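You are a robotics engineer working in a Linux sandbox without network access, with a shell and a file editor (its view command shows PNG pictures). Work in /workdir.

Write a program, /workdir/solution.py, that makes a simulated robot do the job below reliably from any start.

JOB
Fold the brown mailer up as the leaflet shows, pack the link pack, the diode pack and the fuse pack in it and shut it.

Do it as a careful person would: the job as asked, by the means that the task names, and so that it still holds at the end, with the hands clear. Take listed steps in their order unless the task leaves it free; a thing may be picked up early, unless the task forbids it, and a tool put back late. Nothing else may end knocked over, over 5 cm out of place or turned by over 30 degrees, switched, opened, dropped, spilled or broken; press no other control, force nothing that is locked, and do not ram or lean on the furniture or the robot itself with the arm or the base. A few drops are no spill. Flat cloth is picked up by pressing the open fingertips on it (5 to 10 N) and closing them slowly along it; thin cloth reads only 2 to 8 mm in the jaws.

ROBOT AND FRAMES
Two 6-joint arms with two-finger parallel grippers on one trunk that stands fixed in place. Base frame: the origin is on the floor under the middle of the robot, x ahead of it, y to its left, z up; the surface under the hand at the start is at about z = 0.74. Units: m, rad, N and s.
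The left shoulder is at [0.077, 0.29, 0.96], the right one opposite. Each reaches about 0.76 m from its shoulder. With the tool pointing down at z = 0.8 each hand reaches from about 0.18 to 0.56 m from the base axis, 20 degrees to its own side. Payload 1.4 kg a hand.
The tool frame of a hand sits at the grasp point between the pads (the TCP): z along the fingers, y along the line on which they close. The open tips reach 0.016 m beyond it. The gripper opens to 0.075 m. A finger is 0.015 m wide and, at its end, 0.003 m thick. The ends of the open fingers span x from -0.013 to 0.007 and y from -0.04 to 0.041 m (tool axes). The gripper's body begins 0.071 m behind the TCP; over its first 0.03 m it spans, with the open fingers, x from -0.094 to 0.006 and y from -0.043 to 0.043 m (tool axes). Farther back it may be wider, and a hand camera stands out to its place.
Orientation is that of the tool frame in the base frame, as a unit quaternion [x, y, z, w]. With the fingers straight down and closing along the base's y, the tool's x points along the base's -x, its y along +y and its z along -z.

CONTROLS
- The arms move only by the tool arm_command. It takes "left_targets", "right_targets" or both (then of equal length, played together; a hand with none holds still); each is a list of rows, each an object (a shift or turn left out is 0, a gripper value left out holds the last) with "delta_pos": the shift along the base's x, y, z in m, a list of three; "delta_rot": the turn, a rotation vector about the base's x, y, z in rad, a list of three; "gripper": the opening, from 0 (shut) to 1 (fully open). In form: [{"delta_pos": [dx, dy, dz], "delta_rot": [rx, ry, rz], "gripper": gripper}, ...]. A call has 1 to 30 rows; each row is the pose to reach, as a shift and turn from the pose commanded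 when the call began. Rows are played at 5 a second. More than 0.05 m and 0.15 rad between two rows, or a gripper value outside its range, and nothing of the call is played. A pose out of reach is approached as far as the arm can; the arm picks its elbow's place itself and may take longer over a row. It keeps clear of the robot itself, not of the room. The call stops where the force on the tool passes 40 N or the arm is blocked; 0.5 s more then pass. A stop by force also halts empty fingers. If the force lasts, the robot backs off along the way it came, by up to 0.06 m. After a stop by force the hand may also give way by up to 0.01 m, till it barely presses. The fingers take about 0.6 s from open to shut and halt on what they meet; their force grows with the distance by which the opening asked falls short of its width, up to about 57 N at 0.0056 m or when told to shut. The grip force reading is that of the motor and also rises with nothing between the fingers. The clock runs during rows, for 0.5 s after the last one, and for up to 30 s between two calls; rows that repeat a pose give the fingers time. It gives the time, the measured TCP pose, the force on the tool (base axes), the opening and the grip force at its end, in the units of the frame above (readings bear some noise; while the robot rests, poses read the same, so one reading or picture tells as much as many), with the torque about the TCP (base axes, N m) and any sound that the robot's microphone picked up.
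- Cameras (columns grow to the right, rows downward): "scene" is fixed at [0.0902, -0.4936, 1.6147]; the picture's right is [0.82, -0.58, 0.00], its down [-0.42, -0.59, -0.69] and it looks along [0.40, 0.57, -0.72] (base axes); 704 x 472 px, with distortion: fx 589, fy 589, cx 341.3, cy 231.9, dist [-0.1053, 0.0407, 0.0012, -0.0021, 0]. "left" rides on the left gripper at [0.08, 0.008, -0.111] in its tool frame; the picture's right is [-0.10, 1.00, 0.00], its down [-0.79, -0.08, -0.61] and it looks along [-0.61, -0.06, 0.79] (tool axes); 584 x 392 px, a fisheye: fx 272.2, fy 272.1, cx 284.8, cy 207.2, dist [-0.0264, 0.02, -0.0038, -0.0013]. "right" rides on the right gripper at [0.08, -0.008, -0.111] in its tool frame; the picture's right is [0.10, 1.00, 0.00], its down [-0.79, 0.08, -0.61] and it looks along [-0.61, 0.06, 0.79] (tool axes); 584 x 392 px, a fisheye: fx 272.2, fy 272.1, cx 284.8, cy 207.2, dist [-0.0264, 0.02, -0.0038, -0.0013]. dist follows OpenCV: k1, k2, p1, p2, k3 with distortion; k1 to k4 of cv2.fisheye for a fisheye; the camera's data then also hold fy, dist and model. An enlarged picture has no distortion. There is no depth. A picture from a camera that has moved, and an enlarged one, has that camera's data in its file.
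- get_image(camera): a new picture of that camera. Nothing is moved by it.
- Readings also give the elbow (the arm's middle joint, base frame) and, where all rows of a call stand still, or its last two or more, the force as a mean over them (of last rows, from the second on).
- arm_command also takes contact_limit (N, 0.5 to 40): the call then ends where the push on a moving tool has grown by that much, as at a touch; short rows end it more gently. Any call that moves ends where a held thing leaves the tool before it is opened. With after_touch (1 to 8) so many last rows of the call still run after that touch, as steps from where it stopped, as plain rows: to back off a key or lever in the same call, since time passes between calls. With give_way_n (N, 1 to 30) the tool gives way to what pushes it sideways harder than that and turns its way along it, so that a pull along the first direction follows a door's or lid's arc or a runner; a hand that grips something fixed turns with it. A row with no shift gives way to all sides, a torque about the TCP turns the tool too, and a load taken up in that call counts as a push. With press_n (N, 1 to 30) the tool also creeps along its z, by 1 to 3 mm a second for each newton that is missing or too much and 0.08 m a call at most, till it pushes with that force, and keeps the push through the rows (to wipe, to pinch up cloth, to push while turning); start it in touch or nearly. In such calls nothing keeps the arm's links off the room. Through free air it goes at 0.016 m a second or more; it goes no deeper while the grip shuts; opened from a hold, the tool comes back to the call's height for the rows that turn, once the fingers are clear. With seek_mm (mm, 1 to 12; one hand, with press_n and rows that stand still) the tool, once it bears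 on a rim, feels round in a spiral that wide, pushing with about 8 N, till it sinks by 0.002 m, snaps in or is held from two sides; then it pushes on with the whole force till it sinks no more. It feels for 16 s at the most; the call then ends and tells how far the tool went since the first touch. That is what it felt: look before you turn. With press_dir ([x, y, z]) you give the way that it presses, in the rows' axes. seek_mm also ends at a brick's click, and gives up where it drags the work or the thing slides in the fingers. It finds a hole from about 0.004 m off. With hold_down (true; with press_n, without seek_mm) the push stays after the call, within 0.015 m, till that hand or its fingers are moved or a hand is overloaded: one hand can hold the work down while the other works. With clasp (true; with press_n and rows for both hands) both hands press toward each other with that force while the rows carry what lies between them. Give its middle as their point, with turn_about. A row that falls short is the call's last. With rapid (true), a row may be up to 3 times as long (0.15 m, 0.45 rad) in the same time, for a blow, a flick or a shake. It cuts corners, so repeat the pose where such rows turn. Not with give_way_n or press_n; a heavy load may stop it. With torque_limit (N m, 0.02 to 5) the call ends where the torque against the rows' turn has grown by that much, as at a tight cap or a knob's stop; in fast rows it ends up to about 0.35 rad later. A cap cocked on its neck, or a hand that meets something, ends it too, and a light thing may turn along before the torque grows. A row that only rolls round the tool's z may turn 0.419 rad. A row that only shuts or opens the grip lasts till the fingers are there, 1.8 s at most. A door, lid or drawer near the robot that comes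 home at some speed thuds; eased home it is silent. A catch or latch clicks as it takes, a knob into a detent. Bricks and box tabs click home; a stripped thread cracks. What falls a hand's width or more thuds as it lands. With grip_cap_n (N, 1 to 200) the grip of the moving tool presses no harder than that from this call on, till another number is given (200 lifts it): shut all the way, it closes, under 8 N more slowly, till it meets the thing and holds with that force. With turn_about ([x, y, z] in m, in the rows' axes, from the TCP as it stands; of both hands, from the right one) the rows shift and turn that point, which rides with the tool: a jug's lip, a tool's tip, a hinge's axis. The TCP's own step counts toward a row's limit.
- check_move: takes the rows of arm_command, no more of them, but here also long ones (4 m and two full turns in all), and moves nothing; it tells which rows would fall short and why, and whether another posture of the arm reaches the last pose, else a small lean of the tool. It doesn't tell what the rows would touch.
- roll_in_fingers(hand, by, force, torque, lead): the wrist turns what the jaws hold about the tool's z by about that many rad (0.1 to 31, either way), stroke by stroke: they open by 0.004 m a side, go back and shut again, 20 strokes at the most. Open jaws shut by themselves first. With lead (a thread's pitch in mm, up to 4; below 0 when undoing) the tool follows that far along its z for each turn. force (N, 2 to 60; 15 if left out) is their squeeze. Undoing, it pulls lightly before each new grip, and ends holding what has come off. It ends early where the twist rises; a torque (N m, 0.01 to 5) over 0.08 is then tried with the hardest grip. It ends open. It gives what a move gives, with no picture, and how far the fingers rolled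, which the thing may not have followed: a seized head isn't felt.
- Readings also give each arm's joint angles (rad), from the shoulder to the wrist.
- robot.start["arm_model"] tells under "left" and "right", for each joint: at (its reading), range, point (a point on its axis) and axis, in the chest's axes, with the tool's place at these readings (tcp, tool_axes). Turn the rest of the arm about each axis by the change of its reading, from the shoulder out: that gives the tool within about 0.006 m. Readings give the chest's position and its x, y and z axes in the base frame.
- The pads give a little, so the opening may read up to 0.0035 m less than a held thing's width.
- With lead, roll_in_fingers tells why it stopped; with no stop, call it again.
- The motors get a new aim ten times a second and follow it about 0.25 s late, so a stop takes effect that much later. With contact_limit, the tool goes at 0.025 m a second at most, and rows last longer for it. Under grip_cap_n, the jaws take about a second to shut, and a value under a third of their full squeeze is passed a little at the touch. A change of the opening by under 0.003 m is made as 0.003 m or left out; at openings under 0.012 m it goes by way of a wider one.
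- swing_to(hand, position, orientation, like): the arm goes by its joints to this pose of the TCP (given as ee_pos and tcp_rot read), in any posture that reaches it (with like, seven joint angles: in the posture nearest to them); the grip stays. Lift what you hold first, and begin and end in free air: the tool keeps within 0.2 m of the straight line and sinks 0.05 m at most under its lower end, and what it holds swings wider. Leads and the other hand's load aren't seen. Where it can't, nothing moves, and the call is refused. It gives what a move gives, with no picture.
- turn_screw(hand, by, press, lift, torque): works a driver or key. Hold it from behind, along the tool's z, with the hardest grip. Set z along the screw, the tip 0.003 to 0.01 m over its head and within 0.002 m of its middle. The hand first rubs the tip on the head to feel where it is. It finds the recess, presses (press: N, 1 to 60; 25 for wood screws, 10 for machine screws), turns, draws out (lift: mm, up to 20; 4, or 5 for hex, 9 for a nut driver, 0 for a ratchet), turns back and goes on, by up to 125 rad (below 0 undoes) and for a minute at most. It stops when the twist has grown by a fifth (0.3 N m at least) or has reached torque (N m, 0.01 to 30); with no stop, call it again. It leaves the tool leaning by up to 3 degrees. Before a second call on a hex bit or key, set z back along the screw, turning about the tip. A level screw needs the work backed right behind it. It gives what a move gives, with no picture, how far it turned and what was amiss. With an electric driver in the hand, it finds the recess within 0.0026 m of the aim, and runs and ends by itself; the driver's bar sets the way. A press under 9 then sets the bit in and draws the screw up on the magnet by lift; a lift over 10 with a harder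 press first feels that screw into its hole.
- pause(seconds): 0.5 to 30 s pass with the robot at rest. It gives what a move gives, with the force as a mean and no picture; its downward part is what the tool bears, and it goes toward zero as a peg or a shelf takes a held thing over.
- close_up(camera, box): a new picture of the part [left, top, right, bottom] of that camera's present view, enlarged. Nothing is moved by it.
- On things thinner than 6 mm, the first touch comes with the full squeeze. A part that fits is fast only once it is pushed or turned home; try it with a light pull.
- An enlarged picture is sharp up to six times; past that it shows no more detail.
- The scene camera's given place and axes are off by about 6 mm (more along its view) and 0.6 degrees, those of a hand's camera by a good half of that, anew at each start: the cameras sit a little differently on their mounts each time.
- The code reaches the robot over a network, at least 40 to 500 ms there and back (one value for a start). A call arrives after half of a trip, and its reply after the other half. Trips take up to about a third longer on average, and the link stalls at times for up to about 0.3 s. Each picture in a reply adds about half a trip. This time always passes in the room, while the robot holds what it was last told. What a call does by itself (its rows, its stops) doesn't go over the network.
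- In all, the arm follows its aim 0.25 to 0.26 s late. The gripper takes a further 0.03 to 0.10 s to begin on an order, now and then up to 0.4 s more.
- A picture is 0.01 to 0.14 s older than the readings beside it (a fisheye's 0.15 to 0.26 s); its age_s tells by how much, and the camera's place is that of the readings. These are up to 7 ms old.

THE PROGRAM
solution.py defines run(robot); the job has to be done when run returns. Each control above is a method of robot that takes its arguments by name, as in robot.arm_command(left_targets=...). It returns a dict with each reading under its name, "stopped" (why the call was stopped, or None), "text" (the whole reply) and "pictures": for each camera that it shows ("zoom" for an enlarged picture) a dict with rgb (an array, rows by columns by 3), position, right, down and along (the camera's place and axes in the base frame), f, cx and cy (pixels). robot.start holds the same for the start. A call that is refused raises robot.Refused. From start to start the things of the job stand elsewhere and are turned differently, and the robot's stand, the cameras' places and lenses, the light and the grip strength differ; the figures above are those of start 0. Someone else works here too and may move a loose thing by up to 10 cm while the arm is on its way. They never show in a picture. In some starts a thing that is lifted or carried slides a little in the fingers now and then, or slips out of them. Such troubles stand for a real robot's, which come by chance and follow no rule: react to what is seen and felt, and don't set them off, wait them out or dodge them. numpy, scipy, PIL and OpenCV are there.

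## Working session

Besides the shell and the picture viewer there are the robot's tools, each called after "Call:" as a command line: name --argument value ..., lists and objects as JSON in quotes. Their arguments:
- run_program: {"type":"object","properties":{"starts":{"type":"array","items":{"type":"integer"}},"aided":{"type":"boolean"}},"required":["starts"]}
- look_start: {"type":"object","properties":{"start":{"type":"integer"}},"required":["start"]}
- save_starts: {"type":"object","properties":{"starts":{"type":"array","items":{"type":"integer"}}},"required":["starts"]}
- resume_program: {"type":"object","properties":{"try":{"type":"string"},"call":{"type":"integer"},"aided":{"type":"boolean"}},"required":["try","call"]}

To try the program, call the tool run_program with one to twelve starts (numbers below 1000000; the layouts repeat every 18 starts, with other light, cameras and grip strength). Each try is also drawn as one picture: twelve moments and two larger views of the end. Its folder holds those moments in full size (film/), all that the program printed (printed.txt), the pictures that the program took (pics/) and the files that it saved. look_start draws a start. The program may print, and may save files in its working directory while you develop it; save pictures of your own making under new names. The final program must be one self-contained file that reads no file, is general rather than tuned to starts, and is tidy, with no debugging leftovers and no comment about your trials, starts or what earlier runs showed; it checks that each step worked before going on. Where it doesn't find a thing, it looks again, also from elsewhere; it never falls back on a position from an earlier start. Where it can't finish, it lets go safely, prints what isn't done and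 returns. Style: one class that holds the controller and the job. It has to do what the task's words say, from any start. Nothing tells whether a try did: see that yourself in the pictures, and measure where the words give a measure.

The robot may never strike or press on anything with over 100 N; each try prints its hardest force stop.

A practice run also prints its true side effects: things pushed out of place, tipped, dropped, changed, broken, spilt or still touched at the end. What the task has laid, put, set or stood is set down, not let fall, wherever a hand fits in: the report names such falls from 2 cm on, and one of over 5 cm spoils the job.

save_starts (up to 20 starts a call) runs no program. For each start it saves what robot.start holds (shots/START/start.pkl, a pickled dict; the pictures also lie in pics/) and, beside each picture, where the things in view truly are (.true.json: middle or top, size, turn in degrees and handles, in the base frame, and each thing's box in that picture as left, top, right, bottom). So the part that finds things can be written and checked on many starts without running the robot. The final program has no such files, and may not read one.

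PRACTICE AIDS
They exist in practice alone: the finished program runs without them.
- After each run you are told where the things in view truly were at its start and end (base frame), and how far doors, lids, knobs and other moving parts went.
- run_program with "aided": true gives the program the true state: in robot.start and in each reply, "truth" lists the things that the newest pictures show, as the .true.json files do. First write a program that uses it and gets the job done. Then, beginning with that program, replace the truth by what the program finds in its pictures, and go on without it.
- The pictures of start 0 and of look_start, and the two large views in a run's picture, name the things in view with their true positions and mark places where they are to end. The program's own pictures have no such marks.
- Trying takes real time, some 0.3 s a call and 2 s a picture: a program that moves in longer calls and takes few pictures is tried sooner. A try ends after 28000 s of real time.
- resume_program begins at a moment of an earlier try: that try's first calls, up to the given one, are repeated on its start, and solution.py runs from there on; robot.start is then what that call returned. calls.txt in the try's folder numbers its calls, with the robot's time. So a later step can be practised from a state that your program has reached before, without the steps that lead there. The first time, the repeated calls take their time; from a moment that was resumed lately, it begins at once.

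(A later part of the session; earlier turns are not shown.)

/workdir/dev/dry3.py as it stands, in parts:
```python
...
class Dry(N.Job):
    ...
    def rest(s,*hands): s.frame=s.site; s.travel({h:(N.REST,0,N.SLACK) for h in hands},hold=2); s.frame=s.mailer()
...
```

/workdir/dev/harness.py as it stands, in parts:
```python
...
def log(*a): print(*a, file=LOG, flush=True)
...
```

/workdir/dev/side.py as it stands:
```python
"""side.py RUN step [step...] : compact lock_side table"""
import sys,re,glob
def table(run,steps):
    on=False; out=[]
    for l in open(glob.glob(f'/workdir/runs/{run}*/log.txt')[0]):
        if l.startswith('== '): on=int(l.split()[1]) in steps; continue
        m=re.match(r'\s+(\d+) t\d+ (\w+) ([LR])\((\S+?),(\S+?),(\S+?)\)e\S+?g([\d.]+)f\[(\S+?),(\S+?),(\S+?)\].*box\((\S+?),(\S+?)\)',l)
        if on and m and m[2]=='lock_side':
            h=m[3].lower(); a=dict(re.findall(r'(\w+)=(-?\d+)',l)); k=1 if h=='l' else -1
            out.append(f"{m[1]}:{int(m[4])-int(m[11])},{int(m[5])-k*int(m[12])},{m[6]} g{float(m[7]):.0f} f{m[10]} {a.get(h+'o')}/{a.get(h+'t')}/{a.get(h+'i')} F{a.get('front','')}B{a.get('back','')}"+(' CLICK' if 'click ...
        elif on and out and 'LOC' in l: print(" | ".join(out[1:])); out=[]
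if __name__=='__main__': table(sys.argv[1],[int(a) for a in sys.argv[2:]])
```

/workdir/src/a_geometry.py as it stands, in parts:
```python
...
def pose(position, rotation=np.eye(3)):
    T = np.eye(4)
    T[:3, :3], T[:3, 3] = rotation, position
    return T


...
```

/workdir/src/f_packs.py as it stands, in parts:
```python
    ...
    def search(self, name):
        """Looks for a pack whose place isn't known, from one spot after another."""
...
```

Call:
run_program --starts '[6,7,11,13,16,1]' --aided true

```text
start 6: the program ran to its end; ended at 1007 s after 407 calls; force stops 1, the hardest at 40 N; side effects: mailer is still touched; picture: runs/075_start6/film.png
truly, at the start (base frame, m): brown mailer middle [0.436, 0.152, 0.741], turned -88.0 degrees; link pack middle [0.569, -0.149, 0.748], turned 9.0 degrees; brown mailer inside top [0.44, 0.152, 0.743], turned -88.0 degrees; diode pack middle [0.621, -0.052, 0.748], turned -139.0 degrees; fuse pack middle [0.551, 0.445, 0.748], turned -116.0 degrees; brown mailer left front ear middle [0.344, 0.274, 0.741], turned to -0.0 degrees (shut 90.0, open 0.0); brown mailer front wall middle [0.347, 0.149, 0.741], turned to 0.0 degrees (shut 90.0, open 0.0); brown mailer left outer wall middle [0.431, 0.287, 0.741], turned to -0.0 degrees (shut 90.0, open 0.0); brown mailer left wall top middle [0.43, 0.323, 0.741], turned to 0.0 degrees (shut 90.0, open 0.0); two-stud strip middle [0.36, -0.305, 0.745], turned -5.0 degrees; brown mailer left inner wall middle [0.429, 0.359, 0.741], turned to 0.0 degrees (shut 90.0, open 0.0); beige fuse middle [0.415, -0.615, 0.745], turned -2.0 degrees; orange riser middle [0.45, -0.3, 0.745], turned -86.0 degrees; three-stud strip middle [0.4,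 -0.25, 0.745], turned 1.0 degrees; brown mailer left back ear middle [0.519, 0.279, 0.741], turned to 0.0 degrees (shut 90.0, open 0.0); brown mailer right front ear middle [0.353, 0.024, 0.741], turned to -0.0 degrees (shut 90.0, open 0.0)
truly, at the end (base frame, m): brown mailer middle [0.194, 0.164, 0.771], turned -90.0 degrees; link pack middle [0.21, 0.116, 0.767], turned 0.0 degrees; brown mailer inside top [0.198, 0.164, 0.769], turned -90.0 degrees; diode pack middle [0.21, 0.167, 0.767], turned 180.0 degrees; fuse pack middle [0.21, 0.218, 0.766], turned 180.0 degrees; brown mailer left lid wing middle [0.29, 0.28, 0.818], turned to 1.2 degrees (shut 90.0, open 0.0); brown mailer left wall top middle [0.247, 0.264, 0.809], turned to 93.7 degrees (shut 90.0, open 0.0); brown mailer tuck flap middle [0.297, 0.164, 0.9], turned to 19.0 degrees (shut 90.0, open 0.0); brown mailer left outer wall middle [0.221, 0.267, 0.79], turned to 89.6 degrees (shut 90.0, open 0.0); brown mailer left inner wall middle [0.221, 0.26, 0.79], turned to 85.6 degrees (shut 90.0, open 0.0); four-stud strip middle [0.376, -0.202, 0.745], turned -7.0 degrees; brown mailer lid middle [0.291, 0.164, 0.818], turned to 42.1 degrees (shut 90.0, open 0.0); brown mailer left back ear middle [0.238, 0.264, 0.764], turned to 89.5 degrees (shut 90.0, open 0.0); brown mailer right lid wing middle [0.291, 0.048, 0.818], turned to -1.6 degrees (shut 90.0, open 0.0); three-stud strip middle [0.4, -0.25, 0.745], turned 1.0 degrees; brown mailer front wall middle [0.187, 0.164, 0.836], turned to 89.8 degrees (shut 90.0, open 0.0)
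truly, parts that move: brown mailer left front ear turns from 90 (shut) to 0 (open) degrees: -0 at the start, -23.9 to 150.5 on the way, 89.5 at the end; brown mailer front wall turns from 90 (shut) to 0 (open) degrees: 0 at the start, 0 to 145.2 on the way, 89.8 at the end; brown mailer left outer wall turns from 90 (shut) to 0 (open) degrees: -0 at the start, -0.1 to 90.5 on the way, 89.6 at the end; brown mailer left wall top turns from 90 (shut) to 0 (open) degrees: 0 at the start, -0.1 to 95.6 on the way, 93.7 at the end; brown mailer left inner wall turns from 90 (shut) to 0 (open) degrees: 0 at the start, 0 to 140.2 on the way, 85.6 at the end; brown mailer left back ear turns from 90 (shut) to 0 (open) degrees: 0 at the start, 0 to 142.3 on the way, 89.5 at the end; brown mailer right front ear turns from 90 (shut) to 0 (open) degrees: -0 at the start, -23.9 to 150.7 on the way, 89.5 at the end; brown mailer right inner wall turns from 90 (shut) to 0 (open) degrees: 0 at the start, 0 to 135.5 on the way, 85.6 at the end
Trying the left top again: stopped in row 5 (left hand): the force on the tool passed its limit at 40 N (the readings are from after the stop); the commanded pose is now the measured one
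Stopped: the tuck would not stay folded. Not done: tuck, right wing, take front, left wing, let go front, shut
END tuck 407 1007  box(-10,11)-4 tilt54 lid=42 tuck=19 lfe=90 lbe=90 lo=90 lt=94 li=86 lw=1 rw=-2

start 7: the program ran to its end; ended at 337 s after 140 calls; force stops 0; side effects: none; picture: runs/075_start7/film.png
truly, at the start (base frame, m): brown mailer middle [0.43, 0.164, 0.741], turned -76.0 degrees; link pack middle [0.488, -0.142, 0.748], turned 161.0 degrees; brown mailer inside top [0.434, 0.165, 0.743], turned -76.0 degrees; diode pack middle [0.692, -0.064, 0.748], turned 170.0 degrees; fuse pack middle [0.656, 0.393, 0.748], turned -175.0 degrees; brown mailer left front ear middle [0.315, 0.264, 0.741], turned to -0.0 degrees (shut 90.0, open 0.0); brown mailer left outer wall middle [0.397, 0.296, 0.741], turned to -0.0 degrees (shut 90.0, open 0.0); brown mailer left wall top middle [0.388, 0.331, 0.741], turned to 0.0 degrees (shut 90.0, open 0.0); brown mailer left inner wall middle [0.38, 0.365, 0.741], turned to 0.0 degrees (shut 90.0, open 0.0); brown mailer front wall middle [0.344, 0.142, 0.741], turned to 0.0 degrees (shut 90.0, open 0.0); brown mailer left back ear middle [0.485, 0.307, 0.741], turned to 0.0 degrees (shut 90.0, open 0.0); two-stud strip middle [0.41, -0.305, 0.745], turned -5.0 degrees; beige fuse middle [0.465, -0.615, 0.745], turned -2.0 degrees; brown mailer back wall middle [0.517, 0.186, 0.741], turned to -0.0 degrees (shut 90.0, open 0.0); orange riser middle [0.5, -0.3, 0.745], turned -86.0 degrees; three-stud strip middle [0.45, -0.25, 0.745], turned 1.0 degrees
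truly, at the end (base frame, m): brown mailer middle [0.295, 0.142, 0.742], turned -100.0 degrees; link pack middle [0.496, -0.171, 0.748], turned 161.0 degrees; brown mailer inside top [0.299, 0.141, 0.743], turned -100.0 degrees; diode pack middle [0.605, -0.181, 0.748], turned 171.0 degrees; fuse pack middle [0.656, 0.393, 0.748], turned -175.0 degrees; brown mailer left inner wall middle [0.33, 0.344, 0.753], turned to 21.4 degrees (shut 90.0, open 0.0); brown mailer left front ear middle [0.255, 0.276, 0.772], turned to -7.2 degrees (shut 90.0, open 0.0); brown mailer left wall top middle [0.324, 0.311, 0.742], turned to -0.3 degrees (shut 90.0, open 0.0); brown mailer left back ear middle [0.394, 0.252, 0.763], turned to 0.1 degrees (shut 90.0, open 0.0); brown mailer left outer wall middle [0.318, 0.276, 0.742], turned to 0.1 degrees (shut 90.0, open 0.0); brown mailer left lid wing middle [0.455, 0.232, 0.826], turned to 1.3 degrees (shut 90.0, open 0.0); brown mailer right lid wing middle [0.412, 0.004, 0.829], turned to 11.7 degrees (shut 90.0, open 0.0); brown mailer right inner wall middle [0.259, -0.06, 0.752], turned to 19.7 degrees (shut 90.0, open 0.0); brown mailer right back ear middle [0.351, 0.005, 0.763], turned to 0.0 degrees (shut 90.0, open 0.0); brown mailer right wall top middle [0.265, -0.027, 0.742], turned to -0.1 degrees (shut 90.0, open 0.0); four-stud strip middle [0.43, -0.2, 0.745], turned -3.0 degrees
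truly, parts that move: brown mailer left front ear turns from 90 (shut) to 0 (open) degrees: -0 at the start, -19.2 to -0 on the way, -7.2 at the end; brown mailer left outer wall turns from 90 (shut) to 0 (open) degrees: -0 at the start, -0.2 to 0.8 on the way, 0.1 at the end; brown mailer left wall top turns from 90 (shut) to 0 (open) degrees: 0 at the start, -0.5 to 0.3 on the way, -0.3 at the end; brown mailer left inner wall turns from 90 (shut) to 0 (open) degrees: 0 at the start, 0 to 50.3 on the way, 21.4 at the end; brown mailer front wall turns from 90 (shut) to 0 (open) degrees: 0 at the start, 0 to 143.4 on the way, 84.6 at the end; brown mailer left back ear turns from 90 (shut) to 0 (open) degrees: 0 at the start, 0 to 0.1 on the way, 0.1 at the end; brown mailer back wall turns from 90 (shut) to 0 (open) degrees: -0 at the start, -0.1 to 87 on the way, 86.5 at the end; brown mailer right front ear turns from 90 (shut) to 0 (open) degrees: -0 at the start, -19.2 to -0 on the way, -7.2 at the end
Stopped: the grip missed the card. Not done: take lid left, shift, right ears, right side, take lid right, shift again, left ears, left side, let go, pack the link pack, pack the diode pack, pack the fuse pack, take lid high, tuck, right wing, take front, left wing, let go front, shut
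END take lid left 140 337  box(-68,27)-10 lfe=-7 li=21 lw=1 ri=20 rw=12

start 11: the program ran to its end; ended at 803 s after 363 calls; force stops 0; side effects: none; picture: runs/075_start11/film.png
truly, at the start (base frame, m): brown mailer middle [0.438, 0.084, 0.741], turned -86.0 degrees; link pack middle [0.678, -0.249, 0.748], turned 169.0 degrees; brown mailer inside top [0.442, 0.084, 0.743], turned -86.0 degrees; diode pack middle [0.614, -0.136, 0.748], turned 16.0 degrees; fuse pack middle [0.699, 0.289, 0.748], turned -158.0 degrees; brown mailer left front ear middle [0.342, 0.202, 0.741], turned to -0.0 degrees (shut 90.0, open 0.0); brown mailer front wall middle [0.35, 0.077, 0.741], turned to 0.0 degrees (shut 90.0, open 0.0); brown mailer left outer wall middle [0.429, 0.219, 0.741], turned to -0.0 degrees (shut 90.0, open 0.0); brown mailer left wall top middle [0.426, 0.255, 0.741], turned to 0.0 degrees (shut 90.0, open 0.0); two-stud strip middle [0.41, -0.405, 0.745], turned -5.0 degrees; brown mailer left inner wall middle [0.424, 0.29, 0.741], turned to 0.0 degrees (shut 90.0, open 0.0); brown mailer left back ear middle [0.517, 0.214, 0.741], turned to 0.0 degrees (shut 90.0, open 0.0); brown mailer back wall middle [0.527, 0.09, 0.741], turned to -0.0 degrees (shut 90.0, open 0.0); three-stud strip middle [0.45, -0.35, 0.745], turned 1.0 degrees; orange riser middle [0.5, -0.4, 0.745], turned -86.0 degrees; brown mailer right front ear middle [0.36, -0.047, 0.741], turned to -0.0 degrees (shut 90.0, open 0.0)
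truly, at the end (base frame, m): brown mailer left wall top middle [0.361, 0.146, 0.807], turned to 88.8 degrees (shut 90.0, open 0.0); brown mailer right wall top middle [0.354, -0.054, 0.807], turned to 88.4 degrees (shut 90.0, open 0.0); brown mailer left outer wall middle [0.362, 0.149, 0.774], turned to 89.6 degrees (shut 90.0, open 0.0); brown mailer right outer wall middle [0.354, -0.058, 0.774], turned to 89.6 degrees (shut 90.0, open 0.0); brown mailer left lid wing middle [0.362, 0.138, 0.78], turned to 89.1 degrees (shut 90.0, open 0.0); brown mailer left inner wall middle [0.361, 0.142, 0.775], turned to 90.6 degrees (shut 90.0, open 0.0); brown mailer right inner wall middle [0.354, -0.051, 0.775], turned to 90.9 degrees (shut 90.0, open 0.0); brown mailer right lid wing middle [0.356, -0.045, 0.78], turned to 93.4 degrees (shut 90.0, open 0.0); four-stud strip middle [0.43, -0.3, 0.745], turned -3.0 degrees; brown mailer lid middle [0.358, 0.046, 0.804], turned to 91.2 degrees (shut 90.0, open 0.0); brown mailer front wall middle [0.301, 0.048, 0.774], turned to 89.2 degrees (shut 90.0, open 0.0); brown mailer tuck flap middle [0.304, 0.048, 0.773], turned to 88.4 degrees (shut 90.0, open 0.0); brown mailer back wall middle [0.414, 0.044, 0.774], turned to 91.1 degrees (shut 90.0, open 0.0); three-stud strip middle [0.45, -0.35, 0.745], turned 1.0 degrees; two-stud strip middle [0.41, -0.405, 0.745], turned -5.0 degrees; orange riser middle [0.5, -0.4, 0.745], turned -86.0 degrees
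truly, parts that move: brown mailer left front ear turns from 90 (shut) to 0 (open) degrees: -0 at the start, -25.6 to 150.8 on the way, 89.5 at the end; brown mailer front wall turns from 90 (shut) to 0 (open) degrees: 0 at the start, 0 to 145.7 on the way, 89.2 at the end; brown mailer left outer wall turns from 90 (shut) to 0 (open) degrees: -0 at the start, -0.1 to 90.5 on the way, 89.6 at the end; brown mailer left wall top turns from 90 (shut) to 0 (open) degrees: 0 at the start, -0.5 to 89.9 on the way, 88.8 at the end; brown mailer left inner wall turns from 90 (shut) to 0 (open) degrees: 0 at the start, 0 to 140.3 on the way, 90.6 at the end; brown mailer left back ear turns from 90 (shut) to 0 (open) degrees: 0 at the start, 0 to 140 on the way, 89.5 at the end; brown mailer back wall turns from 90 (shut) to 0 (open) degrees: -0 at the start, -0.1 to 91.5 on the way, 91.1 at the end; brown mailer right front ear turns from 90 (shut) to 0 (open) degrees: -0 at the start, -25.6 to 150.5 on the way, 89.5 at the end
END shut 363 802  box(1,-0)0 lfe=90 lo=90 lt=89 li=91 lw=89 rfe=90 rbe=90 ro=90 rt=88 ri=91 rw=93

start 13: the program ran to its end; ended at 564 s after 296 calls; force stops 0; side effects: none; picture: runs/075_start13/film.png
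truly, at the start (base frame, m): brown mailer middle [0.413, 0.042, 0.741], turned -102.0 degrees; link pack middle [0.526, -0.263, 0.748], turned 15.0 degrees; brown mailer inside top [0.417, 0.041, 0.743], turned -102.0 degrees; diode pack middle [0.66, -0.188, 0.748], turned 40.0 degrees; fuse pack middle [0.656, 0.285, 0.748], turned -26.0 degrees; brown mailer right front ear middle [0.3, -0.061, 0.741], turned to -0.0 degrees (shut 90.0, open 0.0); brown mailer right wall top middle [0.376, -0.126, 0.741], turned to 0.0 degrees (shut 90.0, open 0.0); brown mailer right inner wall middle [0.368, -0.16, 0.741], turned to 0.0 degrees (shut 90.0, open 0.0); brown mailer right outer wall middle [0.383, -0.091, 0.741], turned to -0.0 degrees (shut 90.0, open 0.0); brown mailer right back ear middle [0.471, -0.099, 0.741], turned to 0.0 degrees (shut 90.0, open 0.0); brown mailer front wall middle [0.326, 0.061, 0.741], turned to 0.0 degrees (shut 90.0, open 0.0); brown mailer left front ear middle [0.354, 0.183, 0.741], turned to -0.0 degrees (shut 90.0, open 0.0); brown mailer back wall middle [0.5, 0.023, 0.741], turned to -0.0 degrees (shut 90.0, open 0.0); four-stud strip middle [0.38, -0.35, 0.745], turned -3.0 degrees; brown mailer right lid wing middle [0.56, -0.109, 0.741], turned to 0.0 degrees (shut 90.0, open 0.0); brown mailer left outer wall middle [0.442, 0.175, 0.741], turned to -0.0 degrees (shut 90.0, open 0.0)
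truly, at the end (base frame, m): brown mailer middle [0.384, 0.062, 0.741], turned -85.0 degrees; link pack middle [0.526, -0.263, 0.748], turned 15.0 degrees; brown mailer inside top [0.388, 0.062, 0.743], turned -85.0 degrees; diode pack middle [0.628, -0.244, 0.748], turned 40.0 degrees; fuse pack middle [0.656, 0.285, 0.748], turned -26.0 degrees; brown mailer left lid wing middle [0.429, 0.183, 0.862], turned to 0.6 degrees (shut 90.0, open 0.0); brown mailer left inner wall middle [0.366, 0.264, 0.757], turned to 30.4 degrees (shut 90.0, open 0.0); brown mailer right lid wing middle [0.448, -0.049, 0.862], turned to 5.6 degrees (shut 90.0, open 0.0); brown mailer left wall top middle [0.369, 0.233, 0.742], turned to -1.2 degrees (shut 90.0, open 0.0); brown mailer right wall top middle [0.393, -0.038, 0.807], turned to 87.0 degrees (shut 90.0, open 0.0); brown mailer left front ear middle [0.343, 0.16, 0.773], turned to 86.0 degrees (shut 90.0, open 0.0); brown mailer left back ear middle [0.406, 0.17, 0.773], turned to 77.0 degrees (shut 90.0, open 0.0); brown mailer left outer wall middle [0.372, 0.197, 0.742], turned to 0.3 degrees (shut 90.0, open 0.0); brown mailer right outer wall middle [0.394, -0.041, 0.774], turned to 89.6 degrees (shut 90.0, open 0.0); brown mailer right inner wall middle [0.393, -0.034, 0.775], turned to 92.3 degrees (shut 90.0, open 0.0); brown mailer lid middle [0.44, 0.067, 0.861], turned to 0.4 degrees (shut 90.0, open 0.0)
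truly, parts that move: brown mailer right front ear turns from 90 (shut) to 0 (open) degrees: -0 at the start, -22 to 150.6 on the way, 89.5 at the end; brown mailer right wall top turns from 90 (shut) to 0 (open) degrees: 0 at the start, -0.9 to 88.3 on the way, 87 at the end; brown mailer right inner wall turns from 90 (shut) to 0 (open) degrees: 0 at the start, 0 to 136.3 on the way, 92.3 at the end; brown mailer right outer wall turns from 90 (shut) to 0 (open) degrees: -0 at the start, -0.1 to 90.5 on the way, 89.6 at the end; brown mailer right back ear turns from 90 (shut) to 0 (open) degrees: 0 at the start, 0 to 156 on the way, 89.5 at the end; brown mailer front wall turns from 90 (shut) to 0 (open) degrees: 0 at the start, 0 to 144.5 on the way, 88.3 at the end; brown mailer left front ear turns from 90 (shut) to 0 (open) degrees: -0 at the start, -22 to 149.1 on the way, 86 at the end; brown mailer back wall turns from 90 (shut) to 0 (open) degrees: -0 at the start, -0.1 to 91.2 on the way, 91.2 at the end
Trying the left top again: the inner wall did not come down inside the ears
Trying the left top again: the inner wall did not come down inside the ears
Trying the left top again: the inner wall did not come down inside the ears
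Trying the left top again: the inner wall did not come down inside the ears
Stopped: the left top would not stay folded. Not done: left side, let go, pack the link pack, pack the diode pack, pack the fuse pack, take lid high, tuck, right wing, take front, left wing, let go front, shut
END left side 296 564  box(-11,11)2 lfe=86 lbe=77 lt=-1 li=30 lw=1 rfe=90 ro=90 rt=87 ri=92 rw=6

start 16: the program ran to its end; ended at 821 s after 354 calls; force stops 0; side effects: none; picture: runs/075_start16/film.png
truly, at the start (base frame, m): brown mailer middle [0.376, 0.082, 0.741], turned -103.0 degrees; link pack middle [0.329, -0.274, 0.748], turned 164.0 degrees; brown mailer inside top [0.38, 0.081, 0.743], turned -103.0 degrees; diode pack middle [0.473, -0.193, 0.748], turned 22.0 degrees; fuse pack middle [0.615, 0.227, 0.748], turned 175.0 degrees; brown mailer right inner wall middle [0.329, -0.12, 0.741], turned to 0.0 degrees (shut 90.0, open 0.0); brown mailer front wall middle [0.29, 0.102, 0.741], turned to 0.0 degrees (shut 90.0, open 0.0); brown mailer right wall top middle [0.337, -0.086, 0.741], turned to 0.0 degrees (shut 90.0, open 0.0); brown mailer right outer wall middle [0.345, -0.051, 0.741], turned to -0.0 degrees (shut 90.0, open 0.0); brown mailer left front ear middle [0.32, 0.223, 0.741], turned to -0.0 degrees (shut 90.0, open 0.0); brown mailer right front ear middle [0.263, -0.02, 0.741], turned to -0.0 degrees (shut 90.0, open 0.0); brown mailer left outer wall middle [0.407, 0.214, 0.741], turned to -0.0 degrees (shut 90.0, open 0.0); brown mailer right back ear middle [0.433, -0.06, 0.741], turned to 0.0 degrees (shut 90.0, open 0.0); brown mailer left wall top middle [0.416, 0.249, 0.741], turned to 0.0 degrees (shut 90.0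, open 0.0); brown mailer back wall middle [0.463, 0.061, 0.741], turned to -0.0 degrees (shut 90.0, open 0.0); brown mailer left back ear middle [0.49, 0.183, 0.741], turned to 0.0 degrees (shut 90.0, open 0.0)
truly, at the end (base frame, m): brown mailer right wall top middle [0.381, -0.049, 0.807], turned to 83.7 degrees (shut 90.0, open 0.0); brown mailer left wall top middle [0.389, 0.152, 0.807], turned to 88.9 degrees (shut 90.0, open 0.0); brown mailer right outer wall middle [0.381, -0.052, 0.774], turned to 89.6 degrees (shut 90.0, open 0.0); brown mailer left outer wall middle [0.389, 0.155, 0.774], turned to 89.6 degrees (shut 90.0, open 0.0); brown mailer right inner wall middle [0.381, -0.045, 0.775], turned to 95.6 degrees (shut 90.0, open 0.0); brown mailer right lid wing middle [0.382, -0.04, 0.78], turned to 91.1 degrees (shut 90.0, open 0.0); brown mailer left lid wing middle [0.39, 0.144, 0.78], turned to 89.1 degrees (shut 90.0, open 0.0); brown mailer left inner wall middle [0.389, 0.148, 0.775], turned to 90.4 degrees (shut 90.0, open 0.0); brown mailer lid middle [0.385, 0.052, 0.804], turned to 91.3 degrees (shut 90.0, open 0.0); four-stud strip middle [0.33, -0.35, 0.745], turned -3.0 degrees; brown mailer front wall middle [0.328, 0.054, 0.774], turned to 89.2 degrees (shut 90.0, open 0.0); three-stud strip middle [0.35, -0.4, 0.745], turned 1.0 degrees; five-stud strip middle [0.5, -0.365, 0.745], turned 2.0 degrees; orange riser middle [0.4, -0.45, 0.745], turned -86.0 degrees; two-stud strip middle [0.31, -0.455, 0.745], turned -5.0 degrees; orange riser middle [0.49, -0.44, 0.745], turned -95.0 degrees
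truly, parts that move: brown mailer right inner wall turns from 90 (shut) to 0 (open) degrees: 0 at the start, 0 to 136.1 on the way, 95.6 at the end; brown mailer front wall turns from 90 (shut) to 0 (open) degrees: 0 at the start, 0 to 145.2 on the way, 89.2 at the end; brown mailer right wall top turns from 90 (shut) to 0 (open) degrees: 0 at the start, -1 to 85.5 on the way, 83.7 at the end; brown mailer right outer wall turns from 90 (shut) to 0 (open) degrees: -0 at the start, -0.1 to 90.4 on the way, 89.6 at the end; brown mailer left front ear turns from 90 (shut) to 0 (open) degrees: -0 at the start, -24.1 to 150.5 on the way, 89.5 at the end; brown mailer right front ear turns from 90 (shut) to 0 (open) degrees: -0 at the start, -24.1 to 150.8 on the way, 89.5 at the end; brown mailer left outer wall turns from 90 (shut) to 0 (open) degrees: -0 at the start, -0.1 to 90.5 on the way, 89.6 at the end; brown mailer right back ear turns from 90 (shut) to 0 (open) degrees: 0 at the start, 0 to 153 on the way, 89.5 at the end
END shut 354 820  box(-0,-2)-0 lfe=90 lo=90 lt=89 li=90 lw=89 rfe=90 rbe=90 ro=90 rt=84 ri=96 rw=91

start 1: the program ran to its end; ended at 828 s after 411 calls; force stops 1, the hardest at 40 N; side effects: none; picture: runs/075_start1/film.png
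truly, at the start (base frame, m): brown mailer middle [0.272, -0.003, 0.741], turned -69.0 degrees; link pack middle [0.581, -0.307, 0.748], turned -126.0 degrees; brown mailer inside top [0.276, -0.001, 0.743], turned -69.0 degrees; diode pack middle [0.511, -0.189, 0.748], turned 24.0 degrees; fuse pack middle [0.488, 0.261, 0.748], turned 121.0 degrees; brown mailer left back ear middle [0.31, 0.145, 0.741], turned to 0.0 degrees (shut 90.0, open 0.0); brown mailer left outer wall middle [0.224, 0.124, 0.741], turned to -0.0 degrees (shut 90.0, open 0.0); brown mailer left lid wing middle [0.396, 0.168, 0.741], turned to 0.0 degrees (shut 90.0, open 0.0); brown mailer left wall top middle [0.212, 0.158, 0.741], turned to 0.0 degrees (shut 90.0, open 0.0); brown mailer back wall middle [0.356, 0.029, 0.741], turned to -0.0 degrees (shut 90.0, open 0.0); brown mailer left inner wall middle [0.199, 0.191, 0.741], turned to 0.0 degrees (shut 90.0, open 0.0); brown mailer lid middle [0.437, 0.06, 0.741], turned to -0.0 degrees (shut 90.0, open 0.0); brown mailer right outer wall middle [0.32, -0.13, 0.741], turned to -0.0 degrees (shut 90.0, open 0.0); brown mailer right wall top middle [0.333, -0.164, 0.741], turned to 0.0 degrees (shut 90.0, open 0.0); brown mailer right inner wall middle [0.345, -0.197, 0.741], turned to 0.0 degrees (shut 90.0, open 0.0); brown mailer right front ear middle [0.234, -0.151, 0.741], turned to -0.0 degrees (shut 90.0, open 0.0)
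truly, at the end (base frame, m): brown mailer middle [0.357, 0.087, 0.741], turned -117.0 degrees; link pack middle [0.33, 0.033, 0.751], turned 154.0 degrees; brown mailer inside top [0.36, 0.086, 0.743], turned -117.0 degrees; diode pack middle [0.358, 0.086, 0.751], turned -25.0 degrees; fuse pack middle [0.388, 0.135, 0.751], turned 155.0 degrees; brown mailer left wall top middle [0.403, 0.176, 0.807], turned to 87.7 degrees (shut 90.0, open 0.0); brown mailer left front ear middle [0.375, 0.191, 0.773], turned to 89.5 degrees (shut 90.0, open 0.0); brown mailer left lid wing middle [0.459, 0.165, 0.862], turned to 9.7 degrees (shut 90.0, open 0.0); brown mailer right lid wing middle [0.345, -0.011, 0.862], turned to 87.1 degrees (shut 90.0, open 0.0); brown mailer left outer wall middle [0.404, 0.179, 0.774], turned to 89.6 degrees (shut 90.0, open 0.0); brown mailer left inner wall middle [0.401, 0.173, 0.775], turned to 91.7 degrees (shut 90.0, open 0.0); brown mailer right wall top middle [0.31, -0.001, 0.807], turned to 83.5 degrees (shut 90.0, open 0.0); brown mailer tuck flap middle [0.386, 0.072, 0.924], turned to 76.5 degrees (shut 90.0, open 0.0); brown mailer right outer wall middle [0.309, -0.004, 0.774], turned to 89.6 degrees (shut 90.0, open 0.0); brown mailer front wall middle [0.306, 0.114, 0.774], turned to 89.6 degrees (shut 90.0, open 0.0); brown mailer right inner wall middle [0.312, 0.002, 0.775], turned to 95.8 degrees (shut 90.0, open 0.0)
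truly, parts that move: brown mailer left back ear turns from 90 (shut) to 0 (open) degrees: 0 at the start, -0.2 to 143.4 on the way, 89.5 at the end; brown mailer left outer wall turns from 90 (shut) to 0 (open) degrees: -0 at the start, -0.1 to 90.5 on the way, 89.6 at the end; brown mailer left lid wing turns from 90 (shut) to 0 (open) degrees: 0 at the start, -0.8 to 24.5 on the way, 9.7 at the end; brown mailer left wall top turns from 90 (shut) to 0 (open) degrees: 0 at the start, -0.5 to 88.3 on the way, 87.7 at the end; brown mailer back wall turns from 90 (shut) to 0 (open) degrees: -0 at the start, -0.1 to 94.6 on the way, 88.7 at the end; brown mailer left inner wall turns from 90 (shut) to 0 (open) degrees: 0 at the start, 0 to 137.4 on the way, 91.7 at the end; brown mailer lid turns from 90 (shut) to 0 (open) degrees: -0 at the start, -5.2 to 13 on the way, -0.4 at the end; brown mailer right outer wall turns from 90 (shut) to 0 (open) degrees: -0 at the start, -0.1 to 90.4 on the way, 89.6 at the end
Stopped: stopped in row 4 (right hand): the force on the tool passed its limit at 40 N (the readings are from after the stop); the commanded pose is now the measured one. Not done: take front, left wing, let go front, shut
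END take front 411 828  box(-8,11)-5 tuck=76 lfe=90 lbe=90 lo=90 lt=88 li=92 lw=10 rbe=90 ro=90 rt=84 rw=87
```

```bash
cd /workdir; cat > dev/lg.py <<'E'
"""lg.py RUN from to [first_line last_line] [all]: compact log; angles only when changed"""
import sys,re,glob
run,a,b=sys.argv[1],int(sys.argv[2]),int(sys.argv[3]); rest=[x for x in sys.argv[4:] if x!='all']; every='all' in sys.argv
on=False; seen={}; box=None; out=[]
for l in open(glob.glob(f'/workdir/runs/{run}*/log.txt')[0]):
    l=l.rstrip()
    if l.startswith('== '): on=a<=int(l.split()[1])<=b
    if 'MISFIT' in l and not every or re.search(r"TEXT \d+ None \['stops so far",l): continue
    m=re.match(r'\s+(\d+) t\d+ (\w+) (.*?)( box\(\S+)( tilt\d+)?(.*)',l)
    if m:
        if m[2] in('rest','survey') and not every: continue
        tail=re.sub(r' \w+=-?\d+','',m[6]); A={k:int(v) for k,v in re.findall(r' (\w+)=(-?\d+)',m[6])}
        ch=''.join(f' {k}={v}' for k,v in A.items() if abs(v-seen.get(k,0))>=2); seen.update({k:v for k,v in A.items() if abs(v-seen.get(k,0))>=2})
        bx=m[4]+(m[5] or ''); l=f"{m[1]} {m[2]} {re.sub(r'g([0-9]{2})[.][0-9]',lambda x:'g'+x[1],m[3])}{bx if bx!=box else ''}{ch}{tail[:70]}"; box=bx
    elif 'TEXT' in l: l=re.sub(r'stopped in |the force on the tool passed its limit|; the commanded pose.*','',l.split('[')[0] if 'None' not in l else l)[:130]
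    if on: out.append(l.strip()[:210])
print('\n'.join(out[int(rest[0]):int(rest[1])] if rest else out))
E
python3 dev/lg.py 075_start7 7 8
```

```text
== 7 raise the back call 114 t 263
115 raise_back R(174,170,95)e(-2,-4,1)g60f[-9,0,2] L(-58,66,90)e(-2,6,-6)g45f[-5,1,-1] box(2,-0)-0
116 raise_back L(-58,66,40)e(-2,6,-6)g45f[1,0,2]
117 grip L(-55,64,40)e(1,4,-6)g2.5f[2,2,2] box(2,1)2 front=90
118 raise_back L(-43,69,142)e(4,9,-4)g2.5f[-5,0,-3] R(169,161,38)e(-7,-8,-1)g60f[-5,2,2] box(5,3)2 tilt19 front=83
119 raise_back R(168,104,37)e(-8,-10,3)g60f[-7,2,3] box(2,4)2 tilt19
120 raise_back L(-60,68,41)e(-3,8,-5)g2.5f[0,3,4] R(161,104,56)e(-0,-5,-6)g60f[0,0,-2] box(-3,6)3 tilt9 front=101 back=2 lid=2 rw=3
121 grip R(158,102,58)e(-4,-7,-5)g2.0f[2,0,0] box(-1,5)4 tilt7 front=98 back=7 lid=10 rw=24
122 raise_back L(-7,4,82)e(1,4,-6)g0.0f[-3,4,0] box(-2,6)4 tilt7 front=85
123 pin L(-12,9,1)e(-4,9,-2)g0.0f[-2,1,25] box(0,7)4 back=23 lid=2
LOC v34 [ 0.374  0.102 -2.858] 4.1s 0.00 ERR the mailer was not recognised off(0,7)4.0 BAD back=23/1! lid=2/-1 rw=25/-0!
125 raise_back R(72,120,107)e(4,3,-2)g2.0f[8,4,-2] box(0,0)0 back=75 lid=5 rw=10
126 raise_back R(65,120,106)e(5,3,-2)g2.0f[8,1,6] back=78
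127 unpin L(-5,10,89)e(6,6,0)g0.0f[-1,0,-3] box(-9,5)0 back=75 lid=7
128 raise_back L(-36,207,121)e(4,7,1)g0.0f[5,1,0] box(-10,5)0
129 steady R(52,116,106)e(-0,-1,-3)g2.0f[6,1,8] box(-10,6)0 rw=6
LOC v35 [0.361 0.116 0.568] 0.3s 0.99 off(3,-1)0.6 back=80/81 lid=7/5 rw=6/2
132 steady R(47,117,107)e(-1,-1,-2)g2.0f[6,1,9] box(-17,-2)7 rw=12
== 8 take lid left call 132 t 311
133 take_lid L(68,142,180)e(-0,4,-6)g54f[-6,-3,-1] back=87 lid=1
134 take_lid L(72,88,103)e(3,5,-3)g54f[6,3,-2] box(-21,-5)9 lw=2 rw=15
135 grip L(72,88,102)e(4,5,-4)g0.0f[4,3,-1]
136 withdraw L(75,128,183)e(2,6,-1)g25f[0,-1,-3] box(-22,-5)9
138 withdraw R(40,148,179)e(-3,-7,4)g25f[0,-2,-3] box(-68,27)-10 rw=12
END take lid left 140 336.8  box(-68,27)-10 lfe=-7 li=21 lw=1 ri=20 rw=12
```

```bash
cd /workdir; python3 dev/lg.py 075_start13 12 15 0 44
```

```text
== 12 take lid right call 192 t 366
193 take_lid R(52,139,182)e(-2,1,-5)g55f[-8,-2,-2] box(2,0)-0
194 take_lid R(51,82,104)e(-3,-1,-3)g55f[1,1,3]
195 grip R(53,83,105)e(-1,-0,-2)g2.3f[0,1,4] box(-0,2)-2
196 take_hold R(54,85,99)e(-5,2,-8)g2.3f[-4,1,19] L(59,85,104)e(-1,-3,5)g2.3f[7,0,0] box(-2,2)-0 tilt1 rw=1
197 release L(59,142,181)e(-1,2,-3)g35f[0,-1,-3] box(-2,1)-0 lid=-4
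LOC v42 [0.382 0.057 1.972] 0.1s 0.95 off(1,-0)-0.5 lid=-4/1 li=27/24 lw=1/-4 rbe=90/86 ri=91/78!
200 steady R(51,86,99)e(-8,3,-8)g2.2f[7,-1,14] box(-0,-0)-0 back=91
== 13 shift again call 200 t 381
201 grip_front L(-60,65,95)e(-2,3,-9)g34f[-4,3,0] box(-1,-0)-0
202 grip_front L(-63,64,35)e(-5,2,-9)g34f[1,1,3] box(-1,-0)1
203 grip L(-59,62,36)e(-1,0,-8)g2.3f[0,1,5] box(-2,-1)1
204 shift_tray L(-38,64,37)e(-4,3,-7)g2.3f[-7,1,1] R(69,89,103)e(-8,1,-4)g2.2f[-4,0,5] box(14,-3)-2 front=90
205 steady R(51,86,99)e(-8,3,-7)g2.2f[5,-1,13] box(-3,-0)-1 lid=-2
206 release L(-57,69,115)e(1,3,-2)g35f[0,0,-4] box(-4,-0)-1
LOC v43 [0.396 0.058 0.412] 0.1s 0.98 off(-1,-3)-0.9 li=27/23 rbe=90/86 ro=90/94
209 steady R(53,88,99)e(-6,5,-8)g2.2f[5,3,13] box(-1,-3)-1
== 14 left ears call 209 t 398
210 fold_back_ear L(76,177,57)e(-3,4,-7)g0.0f[-8,-3,1]
211 fold_back_ear L(86,130,8)e(-3,2,-5)g0.0f[0,1,3]
213 fold_back_ear L(31,75,13)e(1,2,-4)g0.0f[0,2,4] box(-2,-4)0 lbe=137
214 fold_back_ear L(25,176,74)e(1,6,-3)g0.0f[1,-1,-4] lbe=77 li=24
LOC v44 [0.394 0.054 0.466] 0.4s 0.96 off(1,1)0.0 lid=-2/1 lw=1/-4 rbe=90/86 ro=90/95
217 steady R(54,85,100)e(-5,2,-7)g2.2f[5,-3,13] box(1,-0)0
218 fold_front_ear L(-63,133,93)e(-3,2,-8)g54f[-3,3,0] box(0,-0)0
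219 fold_front_ear L(-63,134,33)e(-3,3,-7)g54f[1,1,3]
220 fold_front_ear L(-46,129,35)e(5,0,-6)g2.0f[-5,1,0] box(-4,-0)1 lfe=31
221 grip L(-45,129,35)e(-2,3,-7)g2.0f[-6,2,0]
223 fold_front_ear L(-45,69,36)e(-2,-4,-6)g2.2f[7,-6,-5] box(-4,-0)0 front=85 lfe=149
224 fold_front_ear L(-27,104,85)e(1,3,-3)g19f[-1,0,-3] lfe=86
LOC v45 [0.388 0.054 1.036] 0.1s 0.97 off(2,-0)-0.5 lid=-2/1 lw=1/-4 rbe=90/85 ro=90/94
227 steady R(53,86,99)e(-6,3,-8)g2.2f[7,-2,12] box(1,-0)-1
== 15 left side call 227 t 442
228 steady R(53,85,100)e(-6,2,-7)g2.2f[6,-2,12]
229 push_flap L(3,243,49)e(0,4,-6)g0.0f[-5,-3,1]
230 push_flap L(-4,246,0)e(-7,3,-5)g0.0f[-1,-1,4]
231 push_flap L(9,140,98)e(-5,-3,-1)g20f[6,1,-1] li=29
232 push_flap L(10,102,70)e(-11,-1,-12)g75f[0,0,4]
233 steady R(54,86,100)e(-5,3,-7)g2.2f[4,-1,13]
234 push_flap L(9,91,50)e(-12,6,-18)g48f[2,2,3]
235 push_flap L(6,89,40)e(-15,4,-19)g41f[-4,3,3] lbe=81
236 lock_side L(13,88,30)e(-8,-2,-10)g29f[-3,2,2] lbe=89
237 lock_side L(17,91,25)e(-4,-5,-6)g17f[-3,3,3] lfe=88 lbe=92
238 lock_side L(19,100,19)e(-2,0,-7)g2.7f[-3,1,2] box(-0,-0)0 lbe=89
```

```bash
cd /workdir; for r in runs/071* runs/075*; do grep "fold_back_ear" $r/log.txt | grep -E "[lr]be=1[2-9][0-9]" | sed -E 's/^ *[0-9]+ t[0-9]+ fold_back_ear //; s/g0.0f\S+//; s/ (lid|front|[lr](fe|o|t|i|w))=-?[0-9]+//g' | tr '\n' '|'; echo; done; echo; for r in runs/075*; do grep "push_flap" $r/log.txt | grep "g\(19\|20\)" | sed -E 's/^ *[0-9]+ t[0-9]+ push_flap //; s/g[0-9.]+f\S+//; s/ (lid|front|[lr](fe|t|i))=-?[0-9]+//g; s/box\S+//' | head -2| tr '\n' '|'; echo; done; for s in 6 11 13 16 1; do python3 dev/side.py 075_start$s 11 15 | head -3 | sed -E 's/[0-9]+:[0-9]+,//g' | cut -c60-420; done
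```

```text
R(34,70,21)e(4,-3,4) box(-1,1)-0 back=89 rbe=154|L(28,74,13)e(-2,1,-4) box(-4,-2)2 back=90 lbe=148 rbe=90|
R(36,73,19)e(6,-0,2) box(-1,3)-1 back=88 rbe=145|L(31,73,18)e(1,-0,1) box(-3,-1)2 back=90 lbe=149 rbe=90|
R(36,69,21)e(6,-4,4) box(-1,2)-1 back=88 rbe=152|L(29,73,15)e(-1,-0,-2) box(-6,-5)2 tilt6 back=89 lbe=151 rbe=90|
R(32,74,20)e(2,1,3) box(-1,2)-1 back=92 rbe=144|L(27,73,14)e(-3,0,-3) box(-6,-5)3 back=89 lbe=151 rbe=90|
R(35,69,24)e(5,-4,7) box(-2,-0)-1 back=90 rbe=155|L(29,73,14)e(-1,0,-3) box(-4,-5)0 back=90 lbe=142 rbe=90|
R(38,65,22)e(8,-8,5) box(1,1)-1 back=92 rbe=159|L(29,73,12)e(-1,0,-5) [fuse(503,261,748)119,0] box(-3,-4)1 back=91 lbe=143 rbe=90|
R(33,72,19)e(3,-1,2) box(-2,1)-2 back=91 rbe=155|L(29,75,14)e(-1,2,-3) box(-2,-4)1 back=91 lbe=140 rbe=90|
R(34,70,20)e(4,-3,3) box(-2,2)-1 back=90 rbe=156|L(31,75,13)e(1,2,-4) box(-2,-4)0 back=90 lbe=137 rbe=90|
R(35,71,20)e(5,-3,3) box(-1,1)-1 back=91 rbe=153|L(28,75,12)e(-2,1,-5) box(-3,-5)1 back=91 lbe=138 rbe=90|
R(36,70,23)e(6,-3,6) box(1,0)0 back=88 rbe=146|L(30,74,14)e(-0,1,-2) box(-3,-3)1 back=91 lbe=142 rbe=90|


R(8,142,102)e(-7,-1,3)  back=89 rbe=91 ro=55 rw=6|L(9,143,98)e(-6,-0,-1)  lbe=86 lo=55 rbe=90 rw=1|
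R(13,141,101)e(-1,-2,2)  back=89 lo=1 rbe=88 ro=56 rw=7|L(10,142,100)e(-5,-1,1)  lbe=86 lo=53 rbe=90|
R(12,140,103)e(-3,-3,3)  back=89 rbe=88 ro=56 rw=7|L(9,140,98)e(-5,-3,-1)  lbe=77 lw=1 rbe=90 ro=90 rw=1|
R(10,139,102)e(-5,-4,3)  back=87 rbe=87 ro=56 rw=7|L(6,142,97)e(-8,-2,-2)  lbe=86 lo=53 rbe=90 rw=1|
R(13,141,97)e(-1,-2,-2)  back=89 rbe=86 ro=57 rw=7|L(9,143,99)e(-5,-1,0)  lbe=86 lo=54 rbe=90 ro=90 rw=1|

90 | 95,17 g14 f19 90/50/123 F85B90 | 94,12 g18 f25 90/84/96 F88B90 | 103,97 g26 f-3 90/86/94 FB90
17 g8 f4 90/64/116 FB STOP
15 g9 f22 90/66/114 FB | 99,7 g18 f28 90/90/90 FB | 99,101 g26 f-3 90/90/89 FB
90 | 97,17 g10 f20 90/56/122 F86B90 | 96,7 g19 f27 90/90/90 F88B91 | 98,100 g26 f-4 90/90/89 FB91
,16 g9 f24 90/61/119 FB | 99,9 g18 f30 90/90/90 FB | 98,99 g26 f-4 90/90/90 FB
90 | 97,17 g13 f19 90/51/123 F86B90 | 97,11 g18 f25 90/88/92 F88B90 | 101,100 g26 f-4 90/88/91 FB90

e FB
89 | 96,18 g9 f20 90/59/121 F85B89 | 95,12 g18 f27 90/84/96 F88B90 | 98,100 g26 f-4 90/86/94 FB90
0,14 g9 f27 90/61/118 FB | 95,7 g18 f30 90/90/91 FB | 100,97 g26 f-5 90/90/90 FB
90 | 97,17 g13 f19 90/51/123 F86B90 | 97,11 g18 f25 90/88/92 F88B90 | 101,100 g26 f-4 90/88/91 FB90

e FB
```

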